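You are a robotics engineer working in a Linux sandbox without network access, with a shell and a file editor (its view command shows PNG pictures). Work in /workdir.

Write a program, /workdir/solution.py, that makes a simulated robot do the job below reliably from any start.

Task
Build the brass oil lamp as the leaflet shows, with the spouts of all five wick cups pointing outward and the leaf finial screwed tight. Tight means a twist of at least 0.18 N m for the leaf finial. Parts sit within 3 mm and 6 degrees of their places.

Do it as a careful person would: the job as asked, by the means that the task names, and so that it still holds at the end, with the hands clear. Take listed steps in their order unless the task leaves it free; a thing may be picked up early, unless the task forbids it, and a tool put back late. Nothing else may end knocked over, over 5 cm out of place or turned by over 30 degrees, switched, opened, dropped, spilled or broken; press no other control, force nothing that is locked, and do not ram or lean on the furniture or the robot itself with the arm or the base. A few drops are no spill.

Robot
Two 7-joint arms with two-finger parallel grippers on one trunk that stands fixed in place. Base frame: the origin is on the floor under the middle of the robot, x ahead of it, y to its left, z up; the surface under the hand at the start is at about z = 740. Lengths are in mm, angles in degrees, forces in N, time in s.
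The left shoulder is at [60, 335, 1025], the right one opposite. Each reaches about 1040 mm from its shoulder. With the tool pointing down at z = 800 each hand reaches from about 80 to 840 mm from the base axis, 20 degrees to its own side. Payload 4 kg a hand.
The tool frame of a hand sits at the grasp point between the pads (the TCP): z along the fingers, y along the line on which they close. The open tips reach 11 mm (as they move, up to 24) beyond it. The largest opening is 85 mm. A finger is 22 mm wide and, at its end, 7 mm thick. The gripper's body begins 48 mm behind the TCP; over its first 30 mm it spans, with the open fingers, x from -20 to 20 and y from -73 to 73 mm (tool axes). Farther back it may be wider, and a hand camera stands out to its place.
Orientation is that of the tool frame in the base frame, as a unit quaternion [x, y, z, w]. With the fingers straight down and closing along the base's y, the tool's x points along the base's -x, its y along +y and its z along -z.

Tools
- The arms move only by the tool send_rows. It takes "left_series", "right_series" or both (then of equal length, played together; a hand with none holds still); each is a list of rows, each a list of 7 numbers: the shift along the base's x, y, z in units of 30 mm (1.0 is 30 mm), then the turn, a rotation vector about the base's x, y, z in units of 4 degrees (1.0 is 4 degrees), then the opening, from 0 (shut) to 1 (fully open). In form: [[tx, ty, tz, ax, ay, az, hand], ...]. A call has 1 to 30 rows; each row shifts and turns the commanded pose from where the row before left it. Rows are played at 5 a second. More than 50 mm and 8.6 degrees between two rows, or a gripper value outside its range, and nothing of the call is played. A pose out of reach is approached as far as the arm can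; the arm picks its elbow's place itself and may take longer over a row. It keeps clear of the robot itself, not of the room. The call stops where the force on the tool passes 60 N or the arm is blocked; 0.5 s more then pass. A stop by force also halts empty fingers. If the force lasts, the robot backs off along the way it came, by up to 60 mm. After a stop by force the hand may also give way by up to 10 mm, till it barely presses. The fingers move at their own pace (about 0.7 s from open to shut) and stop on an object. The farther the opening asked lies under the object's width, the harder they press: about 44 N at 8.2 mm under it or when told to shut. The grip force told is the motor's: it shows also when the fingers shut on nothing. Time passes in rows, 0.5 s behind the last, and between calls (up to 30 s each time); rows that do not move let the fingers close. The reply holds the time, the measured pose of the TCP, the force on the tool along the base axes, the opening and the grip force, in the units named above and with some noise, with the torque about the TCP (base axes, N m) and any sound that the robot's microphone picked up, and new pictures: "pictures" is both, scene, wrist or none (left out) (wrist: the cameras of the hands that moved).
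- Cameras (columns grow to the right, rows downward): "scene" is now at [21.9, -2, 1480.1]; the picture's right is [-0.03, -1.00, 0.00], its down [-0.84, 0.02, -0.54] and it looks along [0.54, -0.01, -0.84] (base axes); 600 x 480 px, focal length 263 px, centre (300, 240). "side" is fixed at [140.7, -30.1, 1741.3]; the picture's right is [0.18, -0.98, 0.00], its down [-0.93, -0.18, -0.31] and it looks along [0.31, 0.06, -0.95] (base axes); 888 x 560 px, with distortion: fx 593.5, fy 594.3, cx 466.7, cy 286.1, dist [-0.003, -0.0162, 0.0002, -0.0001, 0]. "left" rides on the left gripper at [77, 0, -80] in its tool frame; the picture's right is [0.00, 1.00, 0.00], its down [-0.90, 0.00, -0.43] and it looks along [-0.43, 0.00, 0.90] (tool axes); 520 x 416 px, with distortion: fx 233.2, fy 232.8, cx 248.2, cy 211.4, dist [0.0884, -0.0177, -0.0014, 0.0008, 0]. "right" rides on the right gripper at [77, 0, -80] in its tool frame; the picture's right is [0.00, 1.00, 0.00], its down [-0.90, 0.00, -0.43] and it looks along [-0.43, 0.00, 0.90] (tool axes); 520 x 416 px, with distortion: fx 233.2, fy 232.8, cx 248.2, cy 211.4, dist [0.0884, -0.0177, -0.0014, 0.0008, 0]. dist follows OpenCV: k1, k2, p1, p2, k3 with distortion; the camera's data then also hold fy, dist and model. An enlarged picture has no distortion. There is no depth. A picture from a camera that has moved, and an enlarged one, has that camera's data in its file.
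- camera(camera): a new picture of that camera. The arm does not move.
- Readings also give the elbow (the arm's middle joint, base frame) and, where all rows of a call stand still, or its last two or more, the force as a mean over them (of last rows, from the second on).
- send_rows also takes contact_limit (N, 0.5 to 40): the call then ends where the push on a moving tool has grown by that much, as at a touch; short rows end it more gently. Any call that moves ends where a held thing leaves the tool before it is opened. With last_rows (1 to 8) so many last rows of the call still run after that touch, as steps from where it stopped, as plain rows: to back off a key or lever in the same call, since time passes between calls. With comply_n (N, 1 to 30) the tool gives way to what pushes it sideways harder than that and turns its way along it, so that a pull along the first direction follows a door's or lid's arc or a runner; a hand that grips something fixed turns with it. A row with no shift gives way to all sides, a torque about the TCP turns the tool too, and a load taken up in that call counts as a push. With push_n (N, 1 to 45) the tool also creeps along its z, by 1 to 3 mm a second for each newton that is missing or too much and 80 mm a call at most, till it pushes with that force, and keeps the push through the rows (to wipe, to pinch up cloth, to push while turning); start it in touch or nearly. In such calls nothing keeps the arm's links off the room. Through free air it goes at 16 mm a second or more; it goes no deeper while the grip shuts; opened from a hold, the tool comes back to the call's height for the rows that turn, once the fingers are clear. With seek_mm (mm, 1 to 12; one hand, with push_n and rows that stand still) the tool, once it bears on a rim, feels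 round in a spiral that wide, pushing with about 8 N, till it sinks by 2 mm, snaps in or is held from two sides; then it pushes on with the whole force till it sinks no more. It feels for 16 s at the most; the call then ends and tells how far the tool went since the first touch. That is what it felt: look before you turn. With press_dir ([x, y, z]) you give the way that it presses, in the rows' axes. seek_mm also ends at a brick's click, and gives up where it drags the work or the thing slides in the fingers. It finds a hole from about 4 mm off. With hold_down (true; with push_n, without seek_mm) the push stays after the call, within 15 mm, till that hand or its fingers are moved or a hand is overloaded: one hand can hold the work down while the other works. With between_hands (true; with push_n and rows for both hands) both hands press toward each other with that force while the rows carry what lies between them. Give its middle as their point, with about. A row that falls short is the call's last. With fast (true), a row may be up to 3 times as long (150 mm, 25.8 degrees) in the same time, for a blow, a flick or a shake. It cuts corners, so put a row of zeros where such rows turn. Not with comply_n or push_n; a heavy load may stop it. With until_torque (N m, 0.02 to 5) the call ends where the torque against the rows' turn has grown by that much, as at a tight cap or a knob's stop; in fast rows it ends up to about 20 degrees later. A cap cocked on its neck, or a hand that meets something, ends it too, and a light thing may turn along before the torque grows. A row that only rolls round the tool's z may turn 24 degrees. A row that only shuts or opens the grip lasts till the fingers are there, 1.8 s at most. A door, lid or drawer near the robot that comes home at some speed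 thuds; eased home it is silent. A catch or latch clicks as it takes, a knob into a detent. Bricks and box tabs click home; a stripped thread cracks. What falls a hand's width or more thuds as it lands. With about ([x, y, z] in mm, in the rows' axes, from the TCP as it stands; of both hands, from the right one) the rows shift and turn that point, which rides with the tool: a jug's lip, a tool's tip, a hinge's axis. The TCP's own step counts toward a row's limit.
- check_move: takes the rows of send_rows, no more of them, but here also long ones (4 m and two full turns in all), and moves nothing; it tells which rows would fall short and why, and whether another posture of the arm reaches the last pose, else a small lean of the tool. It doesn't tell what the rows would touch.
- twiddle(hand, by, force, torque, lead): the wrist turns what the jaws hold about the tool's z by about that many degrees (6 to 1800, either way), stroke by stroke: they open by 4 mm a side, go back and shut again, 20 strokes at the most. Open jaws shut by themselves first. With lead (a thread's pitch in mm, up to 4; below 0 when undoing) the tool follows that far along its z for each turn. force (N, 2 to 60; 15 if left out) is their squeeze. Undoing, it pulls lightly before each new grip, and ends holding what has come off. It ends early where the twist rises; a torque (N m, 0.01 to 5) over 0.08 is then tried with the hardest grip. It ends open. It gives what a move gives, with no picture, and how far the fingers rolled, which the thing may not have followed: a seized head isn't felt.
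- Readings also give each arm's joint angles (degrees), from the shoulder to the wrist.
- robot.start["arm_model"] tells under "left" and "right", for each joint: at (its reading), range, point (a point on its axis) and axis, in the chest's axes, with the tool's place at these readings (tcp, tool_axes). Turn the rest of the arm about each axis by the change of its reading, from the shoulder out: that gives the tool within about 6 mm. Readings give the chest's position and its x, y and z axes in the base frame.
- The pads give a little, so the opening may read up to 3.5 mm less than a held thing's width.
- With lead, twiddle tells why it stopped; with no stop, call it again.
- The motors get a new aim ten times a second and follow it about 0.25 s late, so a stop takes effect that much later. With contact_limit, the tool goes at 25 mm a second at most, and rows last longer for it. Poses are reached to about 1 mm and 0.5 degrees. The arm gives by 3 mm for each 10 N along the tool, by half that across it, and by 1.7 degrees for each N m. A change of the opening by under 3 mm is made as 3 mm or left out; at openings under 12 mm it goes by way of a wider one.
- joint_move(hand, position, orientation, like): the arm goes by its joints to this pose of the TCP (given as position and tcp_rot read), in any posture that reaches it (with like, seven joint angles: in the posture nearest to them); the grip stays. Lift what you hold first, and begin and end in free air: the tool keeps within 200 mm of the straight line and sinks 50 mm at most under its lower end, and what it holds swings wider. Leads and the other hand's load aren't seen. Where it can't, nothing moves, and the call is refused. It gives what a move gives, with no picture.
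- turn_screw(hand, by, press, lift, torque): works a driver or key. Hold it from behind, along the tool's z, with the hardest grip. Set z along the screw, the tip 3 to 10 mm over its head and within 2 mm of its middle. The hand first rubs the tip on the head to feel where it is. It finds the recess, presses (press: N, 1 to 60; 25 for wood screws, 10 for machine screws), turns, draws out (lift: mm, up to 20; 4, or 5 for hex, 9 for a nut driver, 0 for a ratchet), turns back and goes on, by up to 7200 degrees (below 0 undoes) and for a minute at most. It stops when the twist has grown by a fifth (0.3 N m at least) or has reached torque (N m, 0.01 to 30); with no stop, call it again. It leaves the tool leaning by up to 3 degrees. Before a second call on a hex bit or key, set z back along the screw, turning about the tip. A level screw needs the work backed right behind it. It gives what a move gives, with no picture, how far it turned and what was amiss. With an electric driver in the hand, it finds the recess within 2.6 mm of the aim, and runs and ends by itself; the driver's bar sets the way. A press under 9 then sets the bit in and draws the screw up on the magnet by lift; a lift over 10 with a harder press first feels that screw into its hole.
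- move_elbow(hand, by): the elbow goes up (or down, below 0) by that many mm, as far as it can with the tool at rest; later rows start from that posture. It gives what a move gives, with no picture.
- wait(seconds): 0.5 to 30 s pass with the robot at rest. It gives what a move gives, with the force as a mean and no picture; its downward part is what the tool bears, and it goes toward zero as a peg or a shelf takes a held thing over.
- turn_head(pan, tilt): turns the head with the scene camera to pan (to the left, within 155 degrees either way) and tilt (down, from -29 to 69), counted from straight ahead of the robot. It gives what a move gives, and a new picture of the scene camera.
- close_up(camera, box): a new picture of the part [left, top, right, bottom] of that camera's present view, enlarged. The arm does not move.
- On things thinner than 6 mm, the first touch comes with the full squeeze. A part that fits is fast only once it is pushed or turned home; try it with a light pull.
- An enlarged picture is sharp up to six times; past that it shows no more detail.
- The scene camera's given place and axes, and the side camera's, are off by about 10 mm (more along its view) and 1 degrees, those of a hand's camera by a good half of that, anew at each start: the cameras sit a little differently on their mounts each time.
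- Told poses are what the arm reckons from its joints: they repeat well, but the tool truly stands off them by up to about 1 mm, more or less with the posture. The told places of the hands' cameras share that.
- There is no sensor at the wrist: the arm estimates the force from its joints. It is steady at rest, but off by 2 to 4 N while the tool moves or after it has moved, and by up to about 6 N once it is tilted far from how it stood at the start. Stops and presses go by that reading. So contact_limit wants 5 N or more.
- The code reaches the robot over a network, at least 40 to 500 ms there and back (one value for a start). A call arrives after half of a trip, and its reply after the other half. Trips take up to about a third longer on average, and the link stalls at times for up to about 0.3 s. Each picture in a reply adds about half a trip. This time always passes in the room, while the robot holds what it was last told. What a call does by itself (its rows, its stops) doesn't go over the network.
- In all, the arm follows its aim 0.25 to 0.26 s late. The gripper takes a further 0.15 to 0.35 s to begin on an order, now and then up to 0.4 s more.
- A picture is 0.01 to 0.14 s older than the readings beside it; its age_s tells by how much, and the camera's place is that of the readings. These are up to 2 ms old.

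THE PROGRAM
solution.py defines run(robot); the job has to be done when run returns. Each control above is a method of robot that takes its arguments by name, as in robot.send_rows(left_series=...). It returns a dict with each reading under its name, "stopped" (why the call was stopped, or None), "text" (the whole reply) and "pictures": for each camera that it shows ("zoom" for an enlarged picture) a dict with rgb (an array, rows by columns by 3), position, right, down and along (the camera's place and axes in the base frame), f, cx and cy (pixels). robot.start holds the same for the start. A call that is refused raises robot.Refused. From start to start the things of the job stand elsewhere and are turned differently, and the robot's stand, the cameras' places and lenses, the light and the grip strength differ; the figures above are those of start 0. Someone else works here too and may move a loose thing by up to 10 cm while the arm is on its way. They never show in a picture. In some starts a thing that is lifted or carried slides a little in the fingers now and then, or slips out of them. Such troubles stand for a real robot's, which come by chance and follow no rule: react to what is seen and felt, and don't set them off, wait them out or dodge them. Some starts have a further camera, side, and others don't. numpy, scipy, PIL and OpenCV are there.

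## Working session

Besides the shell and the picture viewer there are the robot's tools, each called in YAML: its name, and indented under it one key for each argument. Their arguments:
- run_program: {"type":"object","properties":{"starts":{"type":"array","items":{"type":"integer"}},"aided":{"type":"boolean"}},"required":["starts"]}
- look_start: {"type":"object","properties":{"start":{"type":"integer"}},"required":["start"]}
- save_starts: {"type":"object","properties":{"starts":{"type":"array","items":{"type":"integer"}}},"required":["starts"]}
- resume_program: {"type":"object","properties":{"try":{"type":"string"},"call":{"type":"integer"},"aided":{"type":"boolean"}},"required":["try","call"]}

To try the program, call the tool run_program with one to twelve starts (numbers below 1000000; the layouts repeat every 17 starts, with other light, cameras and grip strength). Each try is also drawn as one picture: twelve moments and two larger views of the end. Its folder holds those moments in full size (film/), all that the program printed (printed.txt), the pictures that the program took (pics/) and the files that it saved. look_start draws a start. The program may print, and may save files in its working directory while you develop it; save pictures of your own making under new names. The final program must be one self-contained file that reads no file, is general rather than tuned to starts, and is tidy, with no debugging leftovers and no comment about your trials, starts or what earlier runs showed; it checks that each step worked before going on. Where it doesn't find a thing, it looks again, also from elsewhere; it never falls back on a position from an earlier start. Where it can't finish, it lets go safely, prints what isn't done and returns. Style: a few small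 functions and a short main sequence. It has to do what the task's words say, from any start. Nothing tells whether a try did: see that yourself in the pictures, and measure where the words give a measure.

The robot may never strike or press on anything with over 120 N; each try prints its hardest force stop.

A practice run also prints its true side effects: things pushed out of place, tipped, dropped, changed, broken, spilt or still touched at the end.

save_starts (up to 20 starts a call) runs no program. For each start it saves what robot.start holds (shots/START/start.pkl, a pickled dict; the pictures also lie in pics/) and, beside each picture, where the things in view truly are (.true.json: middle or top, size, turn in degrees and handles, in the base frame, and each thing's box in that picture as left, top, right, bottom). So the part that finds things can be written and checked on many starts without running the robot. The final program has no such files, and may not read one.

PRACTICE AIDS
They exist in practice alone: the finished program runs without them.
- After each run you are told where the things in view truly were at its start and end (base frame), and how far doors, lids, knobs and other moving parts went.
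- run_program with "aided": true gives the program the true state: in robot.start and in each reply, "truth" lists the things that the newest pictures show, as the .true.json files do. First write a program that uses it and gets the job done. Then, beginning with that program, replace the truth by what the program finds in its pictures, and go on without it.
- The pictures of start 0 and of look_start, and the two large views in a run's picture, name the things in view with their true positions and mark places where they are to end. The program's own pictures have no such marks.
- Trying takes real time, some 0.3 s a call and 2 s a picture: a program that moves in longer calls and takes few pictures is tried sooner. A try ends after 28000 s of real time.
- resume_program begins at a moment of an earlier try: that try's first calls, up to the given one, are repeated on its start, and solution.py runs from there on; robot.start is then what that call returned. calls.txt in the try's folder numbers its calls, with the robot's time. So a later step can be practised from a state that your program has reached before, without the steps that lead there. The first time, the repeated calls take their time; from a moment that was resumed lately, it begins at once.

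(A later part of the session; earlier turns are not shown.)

```bash
cd /workdir; cat src/a_geometry.py src/b_shapes.py
```

```text
"""Builds the brass oil lamp.

Every part is found by laying its model on the edges in the hand cameras' pictures. A part that lies or leans is
first stood up on the felt. Each is measured again in the hand, guided down to its seat, and checked there.
Poses are 4 x 4 matrices; lengths are in mm, angles in degrees.
"""
from dataclasses import dataclass
from functools import lru_cache
from itertools import product

import cv2
import numpy as np
from numpy.linalg import inv, norm
from scipy.optimize import least_squares
from scipy.spatial.transform import Rotation

ORIGIN, UP = np.zeros(3), np.array([0.0, 0.0, 1.0])
TABLE, FELT = 740.0, 750.0          # heights of the table top and of the board on it
BOARD = np.array([150.0, 380.0])    # half the board's depth and width
TRAVEL = 1035.0                     # height of the TCP at which hand and load clear the lamp
HOVER = 65.0                        # height over a grasp from which the hand has its last look


class Trouble(Exception):
    """A step did not work."""


# ---------------------------------------------------------------- geometry

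def unit(v):
    return v / np.maximum(norm(v, axis=-1, keepdims=True), 1e-9)


def heading(degrees):
    return np.array([np.cos(np.radians(degrees)), np.sin(np.radians(degrees)), 0.0])


def bearing(v):
    return np.degrees(np.arctan2(v[1], v[0]))


def wrap(degrees):
    return (degrees + 180) % 360 - 180


def nudge(x):
    """The pose made of the shift x[:3] and the rotation vector x[3:6]."""
    T = np.eye(4)
    T[:3, :3], T[:3, 3] = cv2.Rodrigues(np.radians(np.array(x[3:6], float)))[0], x[:3]
    return T


def pose(position=ORIGIN, yaw=0.0, tilt=0.0, spin=0.0):
    """A pose whose z leans by tilt toward yaw, spun about that z."""
    return nudge([*position, 0, 0, yaw]) @ nudge([0, 0, 0, 0, tilt, 0]) @ nudge([0, 0, 0, 0, 0, spin])


def tool_pose(position, yaw, tilt=0.0):
    """The tool pointing down with its camera toward yaw, and its wrist leaning that way by tilt."""
    return pose(position, yaw, 180 + tilt, 180)


def carry(T, points):
    return np.asarray(points) @ T[:3, :3].T + T[:3, 3]


def offset(T, other):
    """The shift and the rotation vector that lead from one pose to another."""
    return np.r_[other[:3, 3] - T[:3, 3], Rotation.from_matrix(other[:3, :3] @ T[:3, :3].T).as_rotvec(degrees=True)]


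def close_to(T, other, distance, angle):
    move = offset(T, other)
    return norm(move[:3]) < distance and norm(move[3:]) < angle


def shifted(T, by):
    return pose(by) @ T


def lean(T):
    return np.degrees(np.arccos(np.clip(T[2, 2], -1, 1)))


def apart(a, b):
    """The level distance between two points."""
    return norm((np.asarray(a) - b)[..., :2], axis=-1)


def pierces(points, ways, boxes):
    """Whether the ray from each point along its way meets one of the boxes, given as (lowest, highest corner)."""
    ends = (boxes[:, :, None] - points) / np.where(abs(ways) < 1e-9, 1e-9, ways)
    return (np.maximum(ends.min(1).max(-1), 0) <= ends.max(1).min(-1)).any(0)


# ---------------------------------------------------------------- the parts

class Shape:
    """A solid of turned bodies and flat plates; z runs up its axis from the middle of its base."""

    def __init__(self, bodies, plates=(), spout=0.0, step=1.2):
        self.step, self.spout = step, spout
        bodies = [(np.array(profile, float), centre) for profile, centre in bodies]
        self.rims = np.vstack([r for body in bodies for r in self._circles(*body)]
                              + [r for plate in plates for r in self._plate(*plate)])
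        self.flanks = np.vstack([f for body in bodies for f in self._flanks(*body)])
        if spout:
            self.rims = np.vstack([self.rims] + [[r, 0, z, dr, 0, dz, 0.5 * dz, 0.8, -0.4, 0.5 * dz, -0.8, -0.4, 0]
                                                 for r, z, dr, dz in self.flanks[self.flanks[:, 1] > 16, :4]])
        points, ahead = self._flare(self.rims[:, :3]), self._flare(self.rims[:, :3] + 0.1 * self.rims[:, 3:6])
        self.rims[:, :3], self.rims[:, 3:6] = points, unit(ahead - points)
        self.radius, self.height = apart(points, ORIGIN).max(), points[:, 2].max()
        self.middle = UP * (self.height + points[:, 2].min()) / 2
        self.cloud = np.vstack([points[::3]] + [f[4:] + f[1] * UP + f[0] * heading(a)
                                                for f in self.flanks[::4] for a in range(0, 360, 30)])
        across = np.arange(-self.radius - 2, self.radius + 2, 0.5) + 0.25
        self.solid = np.zeros((len(across), len(across), int(2 * self.height) + 8), bool)
        for profile, centre in bodies:
            section = np.zeros((2 * len(across), self.solid.shape[2]), np.uint8)
            cv2.fillPoly(section, [np.int32(profile[:, ::-1] * 16 + [28, -4])], 1, shift=3)
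            self.solid |= (section > 0)[np.int32(2 * np.hypot(across[:, None] - centre[0], across - centre[1]))]

    def _spaced(self, a, b):
        n = max(1, round(norm(b - a) / self.step))
        return a + (b - a) * (np.arange(n)[:, None] + 0.5) / n

    def _circles(self, profile, centre):
        """Rows of point, direction, the normals of the two faces that meet there, and whether they make a crease."""
        normals = unit(np.roll(profile, -1, 0) - profile)[:, ::-1] * [1, -1]
        for (r, z), before, after in zip(profile, np.roll(normals, 1, 0), normals):
            out = heading_rows(np.linspace(0, 2 * np.pi, int(2 * np.pi * r / self.step), endpoint=False))
            yield np.c_[centre + r * out + z * UP, np.cross(UP, out), before[0] * out + before[1] * UP,
                        after[0] * out + after[1] * UP, np.full(len(out), before @ after < 0.76)]

    def _plate(self, corners, half, place):
        corners, R = np.c_[corners, np.zeros(len(corners))], place[:3, :3]
        for (a, b), face in product(zip(corners, np.roll(corners, -1, 0)), (UP, -UP)):
            points, along = carry(place, self._spaced(a, b) + half * face), unit(b - a)
            yield np.c_[points, np.tile([*R @ along, *R @ face, *R @ np.cross(along, UP), 1], (len(points), 1))]

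    def _flanks(self, profile, centre):
        """Rows of radius, height, slope and centre along a body's outer faces."""
        for a, b in zip(profile, np.roll(profile, -1, 0)):
            if b[1] > a[1]:
                places = self._spaced(a, b)
                yield np.c_[places, np.tile([*unit(b - a), *centre], (len(places), 1))]

    def _flare(self, points):
        """Draws a cup's wall out into its spout, along x."""
        angle = np.abs(np.degrees(np.arctan2(points[:, 1], points[:, 0])))
        grow = self.spout * np.interp(angle, *SPOUT) * np.interp(points[:, 2], [13.5, 28], [0, 1])
        return points + grow[:, None] * unit(points * [1, 1, 0])

    def outline(self, eye):
        """The edge points that show from eye, and the edges' directions there."""
        point, along, before, after = np.split(self.rims[:, :12], 4, axis=1)
        facing = [((eye - point) * n).sum(1) > 0 for n in (before, after)]
        keep = (facing[0] != facing[1]) | (facing[0] & (self.rims[:, 12] > 0))
        found = [(point[keep], along[keep], unit(before + after)[keep])]
        r, z, dr, dz, centre = np.split(self.flanks, [1, 2, 3, 4], axis=1)
        cosine = (r - dr / dz * (z - eye[2]))[:, 0] / (apart(eye, centre) + 1e-9)
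        for side in (1, -1):
            out = heading_rows(np.radians(bearing((eye - centre).T)) + side * np.arccos(np.clip(cosine, -1, 1)))
            rows = self._flare(r * out + z * UP) + centre, dr * out + dz * UP, dz * out - dr * UP
            found.append([row[np.abs(cosine) < 1] for row in rows])
        point, along, outward = map(np.vstack, zip(*found))
        steps = np.geomspace(0.6, 2 * self.radius + self.height, 36)[:, None, None]
        cells = np.int32(2 * (point + 0.9 * outward + steps * unit(eye - point) + [self.radius + 2, self.radius + 2, 2]))
        cells = np.clip(cells, 0, np.array(self.solid.shape) - 1)
        free = ~self.solid[cells[..., 0], cells[..., 1], cells[..., 2]].any(0)
        return point[free], along[free]


def heading_rows(radians):
    return np.c_[np.cos(radians), np.sin(radians), np.zeros(len(radians))]


# Profiles as (radius, height), anticlockwise.
BORE = [(4.5, 1.2), (5.7, 0)]
ROD_END = [(4, 192.5), (2.8, 194), (0, 194)]
PROFILE = dict(
    foot=[(0, 0), (60, 0), (60, 5), (41, 15.3), (17, 26), (17, 30), (4, 30)] + ROD_END,
    tall=BORE + [(17, 0), (17, 4), (9.5, 8), (17.5, 19), (17.5, 29), (9.5, 43), (15, 47), (15, 50), (4.5, 50)],
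    short=BORE + [(14.5, 0), (14.5, 3), (8.5, 7), (8.5, 12), (13.5, 20), (13.5, 29), (8.8, 35), (12, 40), (4.5, 40)],
    bead=BORE + [(10.5, 0), (13.4, 4), (13.4, 12), (10.5, 16), (4.5, 16)],
    saucer=BORE + [(28, 0), (35.6, 3.8), (42, 12.9), (40.7, 13.6), (34.6, 5), (27.5, 1.4), (12, 1.4), (12, 26), (4.5, 26)],
    cup=[(0, 10), (3.4, 10), (3.4, 1), (4.5, 0), (11, 0), (11, 3), (8, 6), (8, 11), (18, 16), (20.1, 20), (21, 28),
         (19.7, 28), (18.8, 20), (17, 17), (8, 13), (0, 13)],
    finial=[(0, 12), (4, 12), (4, 1.2), (5.3, 0), (13, 0), (13, 9), (9, 15), (4.8, 19), (0, 19)],
    hub=BORE + [(16, 0), (16, 6), (13.5, 8.2), (13.5, 20), (4.5, 20)],
    seat=[(0, 0), (10.8, 0), (10.8, 4.7), (2.9, 4.7), (2.9, 13.7), (1.6, 15), (0, 15)])
SPOUT = [0, 3, 10, 20, 30, 42], [1, 1, 0.69, 0.24, 0.04, 0]     # the spout's share of its length, by angle
LEAF = [(4.6, 19), (13.4, 25.6), (15, 34), (9, 45.5), (0, 56), (-9, 45.5), (-15, 34), (-13.4, 25.6), (-4.6, 19)]
ARM = [(16, -3.7), (52, -3.7), (52, 3.7), (16, 3.7)]
PEGS = [pose(62 * heading(a), a) for a in range(0, 360, 72)]


def model(name):
    if name == "bracket":
        return Shape([(PROFILE["hub"], ORIGIN)] + [(PROFILE["seat"], peg[:3, 3]) for peg in PEGS],
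                     [(ARM, 1.9, pose(2.5 * UP, a)) for a in range(0, 360, 72)], step=1.8)
    if name == "finial":
        return Shape([(PROFILE[name], ORIGIN)], [(LEAF, 2.1, nudge([0, 0, 0, 90, 0, 0]))])
    if name == "tip":
        return Shape([([(0, 170), (4, 170)] + ROD_END, ORIGIN)], step=0.6)
    return Shape([(PROFILE[name], ORIGIN)], spout=8.0 * (name == "cup"), step={"foot": 2.5, "saucer": 1.8}.get(name, 1.2))


SHAPE = {name: model(name) for name in ("foot", "tip", "seat", "tall", "bracket", "cup", "short", "saucer", "bead", "finial")}


@dataclass
class Kind:
    title: str
    count: int
    seat: float         # height of its base on the lamp, over the foot's base
    holds: list         # where it can be held: the camera's sides, the width, the ends of that band, its middle's x
    rests: dict         # the leans in which it comes to rest: the spins that look different in each


ROUND = range(0, 360, 15)
BESIDE_SPOUT = [*range(-40, 41, 10), *range(140, 221, 10)]
KINDS = dict(
    foot=Kind("lamp foot", 0, 0, [(ROUND, 8, 165, 180, 0)], {0: [0]}),
    tall=Kind("tall baluster", 1, 30, [(ROUND, 35, 19, 29, 0)], {0: [0], 90: [0], 180: [0]}),
    bracket=Kind("five-armed bracket", 1, 80, [(ROUND, 27, 10, 20, 0)], {0: range(0, 72, 4)}),
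    cup=Kind("wick cup", 5, 85, [(BESIDE_SPOUT, 42, 25, 28, 0), (range(90, 360, 180), 50, 25, 28, 4)],
             {0: range(0, 360, 20), 65: range(15, 360, 30), 180: range(0, 360, 30)}),
    short=Kind("short baluster", 1, 100, [(ROUND, 27, 20, 29, 0)], {0: [0], 92: [0], 180: [0]}),
    saucer=Kind("drip saucer", 1, 140, [(ROUND, 24, 12, 26, 0)], {0: [0], 18: [0]}),
    bead=Kind("fluted bead", 1, 166, [(ROUND, 27, 4, 12, 0)], {0: [0], 35: [0], 90: [0], 145: [0], 180: [0]}),
    finial=Kind("leaf finial", 1, 182, [((0, 180), 5, 30, 44, 0), ((90, 270), 30, 29, 36, 0)],
                {0: range(0, 180, 15), 92: [90], 102: [90]}))


@dataclass(eq=False)
class Part:
    kind: str
    T: np.ndarray
    score: float = 0.0
    fitted: bool = False

    @property
    def middle(self):
        return carry(self.T, SHAPE[self.kind].middle)

    @property
    def cloud(self):
        return carry(self.T, SHAPE[self.kind].cloud)
```

```bash
cd /workdir; cat src/c_vision.py
```

```text
# ---------------------------------------------------------------- seeing

def crossing(tensor, normal):
    """How much more the colour changes along normal than at right angles to it."""
    (xx, xy, yy), (nx, ny) = np.moveaxis(tensor, -1, 0), np.moveaxis(normal, -1, 0)
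    along = np.maximum(xx * nx * nx + 2 * xy * nx * ny + yy * ny * ny, 0)
    return np.maximum(np.sqrt(along) - np.sqrt(np.maximum(xx + yy - along, 0)), 0)


class View:
    """An enlarged picture, its camera's pose and the colour edges in it."""

    def __init__(self, picture, mount=np.eye(4)):
        self.told = np.eye(4)
        self.told[:3] = np.array([picture[key] for key in ("right", "down", "along", "position")]).T
        self.camera = self.told @ mount
        self.f, self.centre = picture["f"], np.array([picture["cx"], picture["cy"]]) - 0.5
        self.rgb = cv2.GaussianBlur(np.float32(picture["rgb"]), (0, 0), 1.0)
        self.size = np.array(self.rgb.shape[1::-1])
        gx, gy = (cv2.Sobel(self.rgb, -1, *order, scale=1 / 8) for order in ((1, 0), (0, 1)))
        self.tensor = np.dstack([(gx * gx).sum(2), (gx * gy).sum(2), (gy * gy).sum(2)])
        self.maps = None
        self.fingers = None             # the tool's pose and its fingers' boxes, which hide what lies behind them

    def pixels(self, points, T=np.eye(4)):
        q = carry(inv(self.camera) @ T, points)
        return self.f * q[..., :2] / q[..., 2:] + self.centre

    def on_plane(self, pixel, point, normal=UP):
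        """Where a pixel's ray meets a plane."""
        ray, eye = self.camera[:3, :3] @ [*(pixel - self.centre), self.f], self.camera[:3, 3]
        return eye + ray * ((point - eye) @ normal) / (ray @ normal)

    def scale(self, point):
        """Pixels per millimetre at a point."""
        return self.f / carry(inv(self.camera), point)[2]

    def colours(self, points):
        at = np.float32(self.pixels(points))
        at[carry(inv(self.camera), points)[..., 2] < 1] = -9
        return cv2.remap(self.rgb, at, None, cv2.INTER_LINEAR)

    def edges(self, shape, T):
        """A model's edge points in this picture: in the part's frame, as pixels, and their normals."""
        points, along = shape.outline(carry(inv(T), self.camera[:3, 3]))
        at = self.pixels(points, T)
        normals = unit(self.pixels(points + 0.2 * along, T) - at)[:, ::-1] * [1, -1]
        cells = np.floor(at / (0.6 * shape.step * self.scale(carry(T, shape.middle))))
        keep = np.unique(cells @ [1, 1e4], return_index=True)[1]
        keep = keep[((at[keep] > 3) & (at[keep] < self.size - 4)).all(1)]
        if self.fingers is not None:
            tool, eye = inv(self.fingers[0]), self.camera[:3, 3]
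            seen = carry(tool @ T, points[keep])
            keep = keep[~pierces(seen, carry(tool, eye) - seen, self.fingers[1])]
        return points[keep], at[keep], normals[keep]

    def match(self, at, normals, spread):
        """For each edge point of a model, the shift along its normal to the likeliest edge, and how well that fits."""
        if not len(at):
            return np.zeros(0), np.zeros(0)
        offsets = np.arange(-int(2.5 * spread) - 3, int(2.5 * spread) + 4)
        grid = np.float32(at[:, None] + offsets[:, None] * normals[:, None])
        strength = crossing(cv2.remap(self.tensor, grid, None, cv2.INTER_LINEAR), normals[:, None])
        before, here, after = strength[:, :-2], strength[:, 1:-1], strength[:, 2:]
        peak = (here > before) & (here >= after)
        shift = offsets[1:-1] + peak * 0.5 * (before - after) / np.minimum(before - 2 * here + after, -1e-6)
        fit = peak * here ** 2 / (here ** 2 + 4.0 ** 2) * np.exp(-0.5 * (shift / spread) ** 2)
        return (fit ** 3 * shift).sum(1) / ((fit ** 3).sum(1) + 1e-12), fit.max(1)

    def edge_maps(self, scale):
        """At half size, for twelve directions, how surely a sharp edge of that direction is near."""
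        if self.maps is None:
            maps = []
            for angle in range(0, 180, 15):
                strength = crossing(self.tensor, np.float32(heading(angle)[:2]))
                sharp = np.maximum(strength - cv2.GaussianBlur(strength, (0, 0), 3.0), 0)
                near = cv2.dilate(sharp ** 2 / (sharp ** 2 + 2.0 ** 2), np.ones((3, 3)))
                maps.append(cv2.GaussianBlur(near, (0, 0), max(0.5 * scale, 1.0))[::2, ::2])
            self.maps = np.array(maps)
        return self.maps

    def slide(self, shape, T, reach, normal=UP):
        """Shifts a model in a plane, by up to reach, to where it meets the most edges; gives a score and the pose."""
        middle = carry(T, shape.middle)
        _, at, normals = self.edges(shape, T)
        if len(at) < 15:
            return 0.0, T
        maps, thin = self.edge_maps(self.scale(middle)), 1 + len(at) // 130
        steps = np.arange(-int(reach * self.scale(middle) / 2), int(reach * self.scale(middle) / 2) + 1)
        column, row = (np.clip(np.int32(at[::thin, i, None] / 2 + 0.5) + steps, 0, maps.shape[2 - i] - 1) for i in (0, 1))
        layer = np.int32(np.round(bearing(normals[::thin].T) / 15)) % 12
        support = maps.ravel()[((layer[:, None] * maps.shape[1] + row) * maps.shape[2])[:, :, None] + column[:, None]].mean(0)
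        down, right = np.unravel_index(support.argmax(), support.shape)
        place = self.on_plane(self.pixels(middle) + 2 * steps[[right, down]], middle, normal)
        return support.max() * (len(at) * shape.step / 300) ** 0.25, shifted(T, place - middle)


def align(scene, slack, spreads=(1.3, 0.9, 0.6, 0.4, 0.3)):
    """Finds the x, each within about its slack, that lays scene(x), a list of (view, shape, pose), on the edges.

    Gives x, and for each entry of the scene a score from 0 to 1 in which edges of all directions count alike.
    """
    slack, x = np.array(slack, float), np.zeros(len(slack))
    for spread in np.repeat(spreads, 2):
        found, fits = [], []
        for view, shape, T in scene(x):
            points, at, normals = view.edges(shape, T)
            scale = view.scale(carry(T, shape.middle))
            shift, fit = view.match(at, normals, max(spread * scale, 1.2))
            found.append((points, at + shift[:, None] * normals, normals / scale))
            fits.append(fit)

        def misfit(x):
            return np.concatenate([((view.pixels(points, T) - target) * normals).sum(1)
                                   for (view, _, T), (points, target, normals) in zip(scene(x), found)])

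        error = misfit(x)
        slopes = np.array([misfit(x + 0.01 * d) - error for d in np.eye(len(x))]) / 0.01
        weighted = slopes * np.concatenate(fits) / spread ** 2
        x -= 1.3 * np.linalg.solve(weighted @ slopes.T + np.diag(slack ** -2), weighted @ error + x / slack ** 2)
    sectors = [np.int32(bearing(normals.T) // 45) % 4 for _, _, normals in found]
    return x, [np.mean(np.bincount(s, fit, 4) / np.maximum(np.bincount(s, minlength=4), 4)) for s, fit in zip(sectors, fits)]


def refine(view, kind, T, slack=(3, 3, 1.5, 3, 3, 5), axes=np.eye(4)):
    """Fits a part's pose to a picture; slack counts along and about the given axes."""
    shape, pivot = SHAPE[kind], axes.copy()
    pivot[:3, 3] = carry(T, shape.middle)
    seen = inv(pivot) @ T
    x, (score,) = align(lambda x: [(view, shape, pivot @ nudge(x) @ seen)], slack)
    return Part(kind, pivot @ nudge(x) @ seen, score)


def resting_poses(kind, place, floor):
    """The ways in which a part may lie with its middle over a place."""
    shape = SHAPE[kind]
    for tilt, spins in KINDS[kind].rests.items():
        for yaw, spin in product(range(0, 360, 15 if 60 < tilt < 120 else 30) if tilt % 180 else [0], spins):
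            T = pose([*place[:2], 0], yaw, tilt, spin) @ pose(-shape.middle)
            yield shifted(T, UP * (floor - carry(T, shape.cloud)[:, 2].min()))


def recognise(view, place, floor, kinds):
    """The part near a place that explains the picture best."""
    trials = []
    for kind in kinds:
        tried = [view.slide(SHAPE[kind], T, max(20, SHAPE[kind].radius / 2)) for T in resting_poses(kind, place, floor)]
        trials += [(score, kind, T) for score, T in sorted(tried, key=lambda t: -t[0])[:4]]
    trials.sort(key=lambda t: -t[0])
    parts = [refine(view, kind, T, (3, 3, 3, 6, 6, 10)) for _, kind, T in trials[:8]]
    return max(parts, key=lambda p: evidence(view, p))


def evidence(view, part):
    """A part's score, weighted a little by how much of the picture it explains."""
    return part.score * (len(view.edges(SHAPE[part.kind], part.T)[0]) * SHAPE[part.kind].step / 300) ** 0.25


def busy_spots(view):
    """Places on the table where edges of all directions meet, the strongest first."""
    scale = view.scale(view.on_plane(view.size / 2, FELT * UP))
    power = view.tensor[..., :1] + view.tensor[..., 2:]
    xx, xy, yy = cv2.split(cv2.GaussianBlur(view.tensor / (power + 10.0 ** 2), (0, 0), 9 * scale))
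    busy = (xx + yy) / 2 - np.hypot((xx - yy) / 2, xy)
    peaks = np.argwhere((busy == cv2.dilate(busy, np.ones((int(18 * scale),) * 2))) & (busy > 0.1))
    return [view.on_plane(p[::-1], (FELT + 12) * UP) for p in sorted(peaks, key=lambda p: -busy[tuple(p)])]
```

```bash
cd /workdir; cat src/d_arm.py
```

```text
# ---------------------------------------------------------------- the hand

def fingertips(opening):
    """How far the fingers reach beyond the TCP."""
    return np.sqrt(57 ** 2 - (opening / 2 - 5) ** 2) - 32.5


def hand_boxes(width, opening):
    """Boxes round the fingers as they close from an opening to a width, then round the palm, camera and wrist."""
    inner, outer, tip = width / 2 + 0.7, opening / 2, fingertips(width)
    finger = np.array([[[-11, inner, -20], [11, outer + 7.5, tip]],
                       [[-13, inner, -20], [13, outer + 14, tip - 16]],
                       [[-20, inner, -48], [20, outer + 32, tip - 36]]])
    body = [[[-21, -outer - 32, -90], [21, outer + 32, -47]], [[-40, -48, -150], [40, 48, -76]],
            [[20, -50, -190], [103, 50, -67]], [[-50, -50, -340], [50, 50, -150]]]
    return np.vstack([finger, np.sort(finger * [1, -1, 1], axis=1), body])


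@dataclass
class Grasp:
    cost: float
    G: np.ndarray       # the tool's pose in the part's frame
    width: float
    family: tuple       # shared by grasps that differ only in where the pads lie

    @property
    def opening(self):
        return self.width + 14

    @property
    def boxes(self):
        return hand_boxes(self.width, self.opening)


@lru_cache(None)
def grasps(kind):
    """The ways to hold a part across its axis, the soundest first."""
    found = []
    for rank, (sides, width, low, high, x) in enumerate(KINDS[kind].holds):
        band, boxes = np.outer(np.linspace(low, high, 5), UP), hand_boxes(width, width + 14)
        tilts = [0] if width < 6 else np.outer([0, 12, 24, 33, 45, 57, 68, 80, 90, 102, 114, 124, 135], [1, -1]).ravel()[1:]
        for tilt, aside, depth in product(tilts, (0, -6, 6), (1, 3, 5, 7, 9, 12)):
            G = tool_pose(band[2], 0, tilt) @ pose([aside, 0, depth - fingertips(width)])
            across, _, along = carry(inv(G), band).T
            bearing_share = np.clip(np.minimum(11 - abs(across), fingertips(width) - along) / 5, 0, 1).mean()
            cost = 12 * (1 - bearing_share) + abs(aside) / 6 + abs(depth - 9) / 10 + 5 * rank
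            for side in sides if bearing_share > 0.4 else ():
                grasp = Grasp(cost + (kind == "cup") * abs(wrap(2 * side)) / 40, pose([x, 0, 0], side) @ G, width, (side, tilt))
                if not pierces(carry(inv(grasp.G), SHAPE[kind].cloud[::2]), UP, boxes).any():
                    found.append(grasp)
    return sorted(found, key=lambda grasp: grasp.cost)


# ---------------------------------------------------------------- the arms

UPPER_ARM, FOREARM, HAND = 420.8, 314.4, 309.5
CAMERA = np.array([[0, -0.9028, -0.43, 77], [1, 0, 0, 0], [0, -0.43, 0.9028, -80], [0, 0, 0, 1]])
MAST = np.array([-30.0, 0, 0])          # the pole that bears the head
PARKED = np.array([0, -38, 0, 100, 0, 100, 0])
SWIVELS = np.arange(-48, 49, 8)


class Arm:
    """One arm with its gripper and camera."""

    def __init__(self, robot, side):
        self.robot, self.side, self.sign = robot, side, 1 if side == "left" else -1
        self.shoulder = np.array([60, 335 * self.sign, 1025.0])
        self.senses = np.array([-self.sign, 1, self.sign, 1, self.sign, 1, self.sign])
        self.mount = np.eye(4)          # how the camera truly sits, against its told place
        self.aim = 85.0                 # the opening asked for
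        self.wall = 375.0               # the elbow and the wrist stay on this side of the window sill
        self.read(robot.start)

    def read(self, reply):
        self.T = pose(reply[self.side + "_position"])
        self.T[:3, :3] = Rotation.from_quat(reply[self.side + "_tcp_rot"]).as_matrix()
        self.joints, self.width = np.array(reply[self.side + "_joint angles"]), reply[self.side + "_opening"]
        self.force = np.array(reply[self.side + "_ft_force"])
        return reply["stopped"]

    def posture(self, T, near=None):
        """The cost and the joint angles of the best posture, elbow up, that reaches a pose."""
        wrist = T[:3, 3] - HAND * T[:3, 2]
        span, way = norm(wrist - self.shoulder), unit(wrist - self.shoulder)
        if not 255 < span < UPPER_ARM + FOREARM - 8:
            return np.inf, None
        along, top = (UPPER_ARM ** 2 - FOREARM ** 2 + span ** 2) / (2 * span), unit(UP - way * way[2])
        upper = along * way + np.sqrt(UPPER_ARM ** 2 - along ** 2) * (
            heading_rows(np.radians(SWIVELS)) @ [top, np.cross(top, way), way])
        forward = np.where(upper[:, 0] < 0, -1, 1)
        first = np.c_[bearing(upper.T * forward), forward * np.degrees(np.arccos(upper[:, 2] / UPPER_ARM))]
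        turn = Rotation.from_euler("ZY", first, degrees=True)
        fore = turn.apply(span * way - upper, inverse=True)
        second = np.c_[bearing(fore.T), np.degrees(np.arccos(fore[:, 2] / FOREARM))]
        turn = (turn * Rotation.from_euler("ZY", second, degrees=True)).inv().as_matrix() @ (T[:3, :3] * [-1, -1, 1])
        third = np.c_[bearing(turn[:, :, 2].T), np.degrees(np.arccos(turn[:, 2, 2].clip(-1, 1))),
                      bearing(turn[:, 2].T * [[-1], [1], [1]])]
        joints = np.c_[first, second, third] * self.senses
        elbow = self.shoulder + upper
        room = np.min([90 - abs(joints[:, 2]), 125 - abs(joints[:, 4]), joints[:, 5] - 12, 112 - joints[:, 5],
                       170 - abs(joints[:, 6]), joints[:, 3] - 12, 142 - joints[:, 3],
                       (self.wall - np.maximum(elbow[:, 1], wrist[1])) / 2,
                       (np.minimum(apart(elbow, MAST), apart(wrist, MAST)) - 190) / 4,
                       np.full(len(joints), apart(wrist, [150, -self.shoulder[1], 0]) - 230) / 4], axis=0)
        cost = np.where(room > 0, abs(SWIVELS) / 10 + np.maximum(15 - room, 0) / 2, np.inf)
        if near is not None:
            cost[abs(joints - near)[:, 4:].max(1) > 75] = np.inf
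        return cost.min(), joints[cost.argmin()]

    def tool_at(self, joints):
        turns, T = joints * self.senses, pose(self.shoulder)
        for yaw, bend, length in zip(turns[::2], turns[1::2], (UPPER_ARM, FOREARM, HAND)):
            T = T @ pose(yaw=yaw, tilt=bend) @ pose(length * UP)
        return T @ pose(spin=turns[6] + 180)

    def gateway(self, T):
        """The cost of reaching a pose; the pose at travelling height from which to go to it, and its joint angles."""
        cost, joints = self.posture(T)
        for pull in range(0, 200, 30) if cost < np.inf else ():
            high = shifted(T, pull * unit((self.shoulder - T[:3, 3]) * [1, 1, 0]))
            high[1:3, 3] = min(high[1, 3], self.wall - 60), max(high[2, 3], TRAVEL)
            more, high_joints = self.posture(high, joints)
            if more < np.inf:
                return cost + more / 3, high, high_joints
        return np.inf, None, None

    def play(self, rows, **options):
        """Sends rows of shift and turn; says why they were stopped, if they were."""
        rows = [[*map(float, np.divide(row, [30, 30, 30, 4, 4, 4])), self.aim / 85] for row in rows]
        for first in range(0, len(rows), 30):
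            stopped = self.read(self.robot.send_rows(**{self.side + "_series": rows[first:first + 30]}, **options))
            if stopped:
                return stopped

    def line(self, T, step=30.0, **options):
        """Goes straight to a pose; says why it stopped, if it did."""
        move = offset(self.T, T)
        count = int(max(norm(move[:3]) / step, norm(move[3:]) / 6)) + 1
        return self.play([move / count] * count, **options)

    def sink(self, height, step, limit=10):
        """Goes straight down to a height, or until the tool meets something; says whether it did."""
        drop = self.T[2, 3] - height
        count = int(drop / step) + 1
        return drop > 0 and self.play([[0, 0, -drop / count, 0, 0, 0]] * count, contact_limit=limit)

    def go(self, T, step=30.0, within=4.0):
        """Goes straight to a pose through free air."""
        for _ in range(3):
            stopped = self.line(T, step)
            if stopped or close_to(self.T, T, within, within):
                break
        if not close_to(self.T, T, 4, 4):
            raise Trouble(f"the {self.side} hand did not get to its place: {stopped}")

    def rise(self):
        if self.T[2, 3] < TRAVEL - 10:
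            high = self.gateway(self.T)[1]
            self.line(shifted(self.T, UP * (TRAVEL - self.T[2, 3])) if high is None else high)

    def swing(self, T, joints, halvings=2):
        """Goes to a pose by the joints; in halves where the tool would sink on the way or the move is refused."""
        between = (self.joints + joints) / 2
        sag, stopped = TRAVEL - self.tool_at(between)[2, 3], "it found no way"
        if sag < 20 or not halvings:
            try:
                stopped = self.read(self.robot.joint_move(
                    hand=self.side, position=T[:3, 3].tolist(), like=[float(j) for j in joints],
                    orientation=Rotation.from_matrix(T[:3, :3]).as_quat().tolist()))
                halvings = 0
            except self.robot.Refused:
                pass
        if halvings:
            between[1] -= np.degrees(max(sag, 0) / max(apart(self.tool_at(between)[:3, 3], self.shoulder), 200))
            self.swing(self.tool_at(between), between, halvings - 1)
            self.swing(T, joints, halvings - 1)
        elif stopped:
            raise Trouble(f"the {self.side} arm could not swing: {stopped}")

    def travel(self, T):
        """Goes to a pose by way of the free air over the lamp."""
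        _, high, joints = self.gateway(T)
        if high is None:
            raise Trouble(f"a place is out of the {self.side} arm's reach")
        self.rise()
        self.swing(high, joints)
        if not close_to(high, T, 0.5, 0.5):
            self.go(T)

    @property
    def parked(self):
        return abs(self.joints - PARKED).max() < 15

    def park(self):
        if not self.parked:
            self.rise()
            self.swing(self.tool_at(PARKED), PARKED)

    def grip(self, opening):
        self.aim = float(opening)
        self.play([np.zeros(6)])

    def look(self, point, radius):
        """An enlarged picture of what lies within a radius of a point."""
        lens = self.robot.start["pictures"][self.side]
        size, q = np.array(lens["rgb"].shape[1::-1]), carry(inv(self.T @ CAMERA @ self.mount), point)
        at = q[:2] / q[2]
        half = size / 2 * np.clip(2 * radius * lens["f"] / q[2] / size[1], 1 / 6, 1)
        at = np.clip(at * (1 + lens["dist"][0] * (at @ at)) * lens["f"] + [lens["cx"], lens["cy"]], half, size - half)
        reply = self.robot.close_up(camera=self.side, box=[*map(float, np.r_[at - half, at + half])])
        view = View(reply["pictures"]["zoom"], self.mount)
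        view.fingers = self.T, hand_boxes(self.width - 3, self.width)[:6]
        return view


def viewing_pose(point, yaw, elevation, distance):
    """The tool's pose that shows a point to its camera, clear of the fingers."""
    T = tool_pose(point + distance * pose(yaw=yaw, tilt=90 - elevation)[:3, 2], yaw, 76.5 - elevation)
    return T @ pose(-CAMERA[:3, 3])
```

```bash
cd /workdir; cat src/e_bench.py src/f_plan.py
```

```text
# ---------------------------------------------------------------- the bench

MAP = np.mgrid[140:1100:2, -640:760:2]      # x and y of the cells of a plan of the table


def plan_of(views, height):
    """The table from above in the colours of the first view that shows each cell."""
    plan = np.zeros((*MAP.shape[1:], 3), np.float32)
    for view in views[::-1]:
        colours = view.colours(np.dstack([*MAP, np.full(MAP.shape[1:], height)]))
        plan = np.where(colours.min(2, keepdims=True) > 25, colours, plan)
    return plan


def largest_patch(mask, least):
    """The x and y of the cells of a mask's largest patch, which must have an area of least."""
    mask = cv2.morphologyEx(np.uint8(mask), cv2.MORPH_OPEN, np.ones((7, 7)))
    _, labels, stats, _ = cv2.connectedComponentsWithStats(mask)
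    if len(stats) < 2 or 4 * stats[1:, cv2.CC_STAT_AREA].max() < least:
        raise Trouble("the board or the leaflet does not show")
    return np.float32(MAP[:, labels == 1 + stats[1:, cv2.CC_STAT_AREA].argmax()].T)


class Bench:
    """The two arms and what is known of the table."""

    def __init__(self, robot):
        self.robot, self.arms = robot, [Arm(robot, side) for side in ("left", "right")]
        self.board = self.leaflet = self.foot = None
        self.parts = []

    def take(self, arm):
        """Gets the other arm out of this one's way."""
        self.arms[arm is self.arms[0]].park()
        return arm

    def floor(self, points, margin=0.0):
        inside = (abs(carry(inv(self.board), points)[..., :2]) < BOARD + margin).all(-1)
        return np.where(inside, FELT, TABLE)

    def find_board(self, views):
        red, green, blue = cv2.split(plan_of(views, FELT) + 1)
        centre, size, angle = cv2.minAreaRect(largest_patch((red > 1.25 * green) & (green - blue < 0.3 * (red - green)), 1e5))
        if abs(np.sort(size) - 2 * BOARD + 10).max() > 40:
            raise Trouble("the board does not show whole")
        self.board = pose([*centre, FELT], (angle + 45) % 90 - 45)
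        self.arms[0].wall = centre[1] + 420

    def find_leaflet(self, views):
        """Finds the line on which the leaflet stands: the longest side of its patch that faces the board."""
        red, _, blue = cv2.split(plan_of(views, TABLE) + 1)
        beyond = carry(inv(self.board), np.dstack([*MAP, MAP[0]]))[..., 0] - BOARD[0]
        wood = np.median(blue[(beyond > 10) & (beyond < 50) & (blue > 2)])
        cells = largest_patch((blue > 0.68 * red) & (blue > 1.6 * wood) & (beyond > 10) & (beyond < 300), 8000)
        hull = cv2.approxPolyDP(cv2.convexHull(cells), 4, True)[:, 0]
        a, b = max(zip(hull, np.roll(hull, 1, 0)), key=lambda side: (side[1] - side[0])[1])
        self.leaflet = inv(self.board) @ pose([*(a + b) / 2, TABLE], bearing(b - a) - 90)

    def overview(self):
        """Finds the board, the leaflet and, roughly, the lamp's foot with the head camera."""
        for pan, tilt in ((5, 55), (-15, 60), (25, 50)):
            height, width = self.robot.turn_head(pan=pan, tilt=tilt)["pictures"]["scene"]["rgb"].shape[:2]
            box = [0.08 * width, 0.08 * height, 0.92 * width, 0.92 * height]
            view = View(self.robot.close_up(camera="scene", box=box)["pictures"]["zoom"])
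            try:
                self.find_board([view])
                self.find_leaflet([view])
            except Trouble:
                continue
            disc = cv2.getStructuringElement(cv2.MORPH_ELLIPSE, (56, 56))
            bright = cv2.filter2D(plan_of([view], FELT + 10)[..., 1], -1, disc / disc.sum())
            bright[self.floor(np.dstack([*MAP, MAP[0]]), 15) < FELT] = 0
            self.foot = Part("foot", pose([*MAP.reshape(2, -1)[:, bright.argmax()], FELT]))
            return
        raise Trouble("the board does not show")

    def calibrate(self, arm):
        """Fits the seat of a hand's camera, and the foot's place, to views of the foot from three sides."""
        shape, views, taken = SHAPE["foot"], [], []
        for wanted in (52, 76, 40):
            target = carry(self.foot.T, 90 * UP)

            def cost(option):
                reach, _, joints = arm.gateway(viewing_pose(target, *option, 340))
                crowding = sum(max(100 - abs(wrap(option[0] - yaw)), 0) for yaw, _ in taken) + abs(option[1] - wanted)
                return reach if joints is None else reach + crowding / 4 + abs(joints - arm.joints).max() / 30

            taken.append(min(product(range(0, 360, 15), (40, 52, 64, 76)), key=cost))
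            self.take(arm).travel(viewing_pose(target, *taken[-1], 340))
            view = arm.look(target, 135 if views else 150)
            seen = refine(view, "foot", view.slide(shape, self.foot.T, 40)[1], (10, 10, 10, 2, 2, 0.01))
            if seen.score < 0.35:
                raise Trouble("the lamp's foot is not where it seemed")
            self.foot = Part("foot", pose([*seen.T[:2, 3], FELT]), fitted=True)
            views.append((view, inv(view.camera) @ seen.T))
        marks = np.array([ORIGIN, 190 * UP])

        def misfit(x):
            true = marks + self.foot.T[:3, 3] + [*x[6:], 0]
            gaps = [carry(view.told @ nudge(x) @ seen, marks) - true for view, seen in views]
            return np.r_[np.ravel(gaps), x[:6] / [10, 10, 10, 1, 1, 1]]

        start = least_squares(misfit, np.zeros(8)).x

        def scene(x):
            for view, _ in views:
                view.camera = view.told @ nudge(start + x)
            return [(view, shape, shifted(self.foot.T, [*(start + x)[6:], 0])) for view, _ in views]

        x, scores = align(scene, [2, 2, 2, 0.4, 0.4, 0.4, 2, 2])
        if min(scores) < 0.3:
            raise Trouble("the views of the lamp's foot disagree")
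        arm.mount, self.foot.T = nudge(start + x), scene(x)[0][2]

    def missing(self):
        return [kind for kind in KINDS if sum(part.kind == kind for part in self.parts) < KINDS[kind].count]

    def scan(self, strip, side):
        """Looks at a strip of the table from above and adds the loose parts in it to the list."""
        centre = carry(self.board, [0, 240 * strip, 0])
        options = [(arm, viewing_pose(centre, side * arm.sign + turn, 76.5, 400), turn)
                   for arm in self.arms for turn in (0, -20, 20, 180)]
        arm, T, _ = min(options, key=lambda o: o[0].gateway(o[1])[0] + apart(o[0].shoulder, centre) / 30 + abs(o[2]) / 4)
        self.take(arm).travel(T)
        view = arm.look(centre, 235)
        for spot in busy_spots(view):
            x, y, _ = carry(inv(self.board), spot)
            known = view.pixels(np.vstack([part.cloud for part in [self.foot] + self.parts if part.fitted or part.score > 0.55]))
            if abs(y - 240 * strip) < 140 and abs(x) < BOARD[0] + 130 and apart(known, view.pixels(spot)).min() > 7 * view.scale(spot):
                self.note(recognise(arm.look(spot, 65), spot, self.floor(spot), list(KINDS)[1:]))
        return view

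    def note(self, new):
        """Lists a part, unless a likelier one takes its room or there are enough likelier ones of its kind."""
        kept = [part for part in self.parts if part.fitted]
        for part in sorted([part for part in self.parts + [new] if not part.fitted], key=lambda part: -part.score):
            crowded = any(norm(other.cloud - part.middle, axis=1).min() < 9 for other in kept)
            if part.score > 0.42 and not crowded and sum(other.kind == part.kind for other in kept) < KINDS[part.kind].count:
                kept.append(part)
        self.parts = kept

    def survey(self):
        """Lists the loose parts afresh; while some are missing, looks again from elsewhere."""
        self.parts = [part for part in self.parts if part.fitted]
        self.find_board([self.scan(strip, -90) for strip in (1.5, 0.5, -0.5, -1.5)])
        for strip, side in [(strip, 90) for strip in (-2, -1, 0, 1, 1.8)] + [(strip, 0) for strip in (1.5, 0.5, -0.5, -1.5)]:
            if self.missing():
                self.scan(strip, side)
# ---------------------------------------------------------------- planning

SEAT, UPRIGHT, LYING = range(3)         # where a move may take a part, the best first
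PLINTH = np.array([[x, y, 875] for x in (60, 90, 120, 150) for y in range(-480, 481, 25)])
LEAFLET = np.array([[0.36 * z, y, z] for y in range(-225, 226, 15) for z in range(0, 271, 15)])
CORNERS = np.array(list(product((0, 1), repeat=3)), bool)


@dataclass
class Move:
    cost: float
    arm: Arm
    part: Part
    grasp: Grasp
    goal: int
    target: np.ndarray


class Planner(Bench):
    """Chooses the arm, the grasp and the place for each move."""

    def __init__(self, robot):
        super().__init__(robot)
        self.failed = []                # tool poses that came to nothing

    def obstacles(self, but):
        edge = [[x, y, -2] for x in (-150, 150) for y in range(-380, 381, 8)]
        edge += [[x, y, -2] for y in (-380, 380) for x in range(-150, 151, 8)]
        return np.vstack([part.cloud[::2] for part in [self.foot] + self.parts if part is not but]
                         + [PLINTH, carry(self.board @ self.leaflet, LEAFLET), carry(self.board, edge)])

    def clears_room(self, poses, boxes):
        """Which tool poses keep the hand over the table and off the wall."""
        corners = np.where(CORNERS, boxes[:, 1:], boxes[:, :1]).reshape(-1, 3)
        clear = (poses[:, 2, 2] < -0.25) & (abs(poses[:, 2, 1]) < 0.5)
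        points = corners @ poses[clear, :3, :3].transpose(0, 2, 1) + poses[clear, None, :3, 3]
        clear[clear] = ((points[..., 2] > self.floor(points, 2) + 1.5) & (points[..., 1] < self.arms[0].wall + 90)).all(1)
        return clear

    def access(self, arm, T, boxes, points):
        """The cost of going down to a tool pose, by the arm's posture and by how near the hand comes to the points."""
        cost, high, _ = arm.gateway(T)
        if high is None:
            return np.inf
        hover, points = shifted(T, HOVER * UP), points[apart(points, T[:3, 3]) < 360]
        if apart(high[:3, 3], T[:3, 3]) > 5:
            slant = (hover - high)[:3, 3] @ T[:3, :3]
            tall = points[points[:, 2] > hover[2, 3] - 70]
            cost += 2 + 30 * pierces(carry(inv(hover), tall), slant, boxes + [[-25], [25]]).any()
        points = carry(inv(T), points)
        for margin, price in ((18, 1), (7, 3), (4, 5), (1.5, np.inf)):
            points = points[pierces(points, -T[2, :3], boxes + [[-margin], [margin]])]
            cost += price if len(points) else 0
        return cost + (180 - lean(T)) / 12 + 15 * sum(close_to(T, other, 40, 25) for other in self.failed)

    def spots(self, part):
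        """The three best free places on the felt for a part, with their costs."""
        grid = carry(self.board, [[x, y, 0] for x in range(-110, 111, 20) for y in range(-330, 331, 20)])
        others = np.vstack([other.cloud[::6] for other in [self.foot] + self.parts if other is not part])
        room = np.minimum(apart(grid[:, None], others).min(1), apart(grid, self.foot.middle) - 110) - SHAPE[part.kind].radius
        cost = np.maximum(70 - room, 0) / 8 + apart(grid, part.middle) / 200 + np.maximum(330 - grid[:, 0], 0) / 20
        cost += sum(np.maximum(apart(grid, arm.shoulder) - 560, 0) for arm in self.arms) / 25
        cost[(room < 22) | (apart(grid, part.middle) < 40)] = np.inf
        for _ in range(3):
            if cost.min() < np.inf:
                yield cost.min(), grid[cost.argmin()]
                cost[apart(grid, grid[cost.argmin()]) < 70] = np.inf

    def seats(self, kind):
        if kind != "cup":
            return [self.foot.T @ pose(KINDS[kind].seat * UP, yaw) for yaw in ROUND]
        bracket, = (part for part in self.parts if part.kind == "bracket")
        seats = [shifted(bracket.T @ peg, 5 * UP) for peg in PEGS]
        return [T for T in seats if not any(part.fitted and close_to(part.T, T, 10, 360) for part in self.parts)]

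    def targets(self, part, goal):
        """The poses in which a part would reach a goal, with their costs."""
        if goal == SEAT:
            return [(0, T) for T in self.seats(part.kind)]
        if goal == UPRIGHT:
            return [(cost, pose(spot, yaw)) for cost, spot in self.spots(part) for yaw in ROUND]
        turned = len(KINDS[part.kind].holds) == 1
        return [(cost + abs(wrap(bearing(T[:3, 2]) - 180)) / 15, T @ pose(spin=spin)) for cost, spot in self.spots(part)
                for T in resting_poses(part.kind, spot, FELT) if 60 < lean(T) < 120 and T[0, 2] < -0.2
                for spin in (ROUND if turned else [0])]

    def plan(self, part, goal, targets=None):
        """The cheapest move that takes a part to a goal, or None."""
        targets = targets or self.targets(part, goal)
        if not targets:
            return None
        extras, targets = map(np.array, zip(*targets))
        points, best, tried, known = self.obstacles(part), Move(60, *[None] * 5), set(), {}

        def access(arm, T, grasp):
            key = arm.side, grasp.width, tuple(np.int32(T[:3].ravel() * 7.3 + 1e5))
            if key not in known:
                known[key] = self.access(arm, T, grasp.boxes, points)
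            return known[key]

        for grasp in grasps(part.kind):
            if grasp.family in tried or (part.kind == "finial" and goal == SEAT and grasp.width > 6):
                continue
            if not self.clears_room((part.T @ grasp.G)[None], grasp.boxes)[0]:
                continue
            clear = np.flatnonzero(self.clears_room(targets @ grasp.G, grasp.boxes))
            for arm in self.arms if len(clear) else ():
                tried.add(grasp.family)
                cost = grasp.cost + 1.5 * arm.parked + access(arm, part.T @ grasp.G, grasp)
                for i in clear:
                    if cost + extras[i] < best.cost:
                        total = cost + extras[i] + access(arm, targets[i] @ grasp.G, grasp)
                        if total < best.cost:
                            best = Move(total, arm, part, grasp, goal, targets[i])
        return best if best.arm else None

    def next_move(self, kind):
        """A move toward seating a part of a kind: its own if it has one, else one that takes a neighbour away."""
        loose = sorted((part for part in self.parts if not part.fitted), key=lambda part: apart(part.middle, self.foot.middle))
        wanted = [part for part in loose if part.kind == kind]
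        near = [part for part in loose if part.kind != kind and any(apart(part.cloud, w.middle).min() < 90 for w in wanted)]
        options = [(part, goal) for part in wanted for goal in (SEAT, UPRIGHT, LYING)] + list(product(near, (UPRIGHT, LYING)))
        return next(filter(None, (self.plan(*option) for option in options)), None)

    def foot_spot(self):
        """Where the foot would stand well: all on the felt, in reach, and with a free way there."""
        here = self.foot.T[:3, 3]
        grid = here + [[x, y, 0] for x in range(-200, 201, 10) for y in range(-200, 201, 10)]
        others = np.vstack([part.cloud[::8] for part in self.parts]) - here
        ways = (grid - here)[:, None]
        nearest = np.clip((others * ways).sum(2) / (norm(ways, axis=2) ** 2 + 1e-9), 0, 1)[..., None] * ways
        inside = (BOARD - abs(carry(inv(self.board), grid)[:, :2])).min(1)
        near, far = np.sort([apart(grid, arm.shoulder) for arm in self.arms], axis=0)
        cost = (np.maximum(55 - inside, 0) / 2 + np.maximum(abs(near - 470) - 120, 0) / 3 + np.maximum(far - 660, 0) / 20
                + np.maximum(105 - apart(ways, others).min(1), 0) / 8)
        cost += (apart(grid, here) > 0) * (5 + apart(grid, here) / 30 + 1e3 * (apart(nearest, others).min(1) < 68))
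        return grid[cost.argmin()]
```

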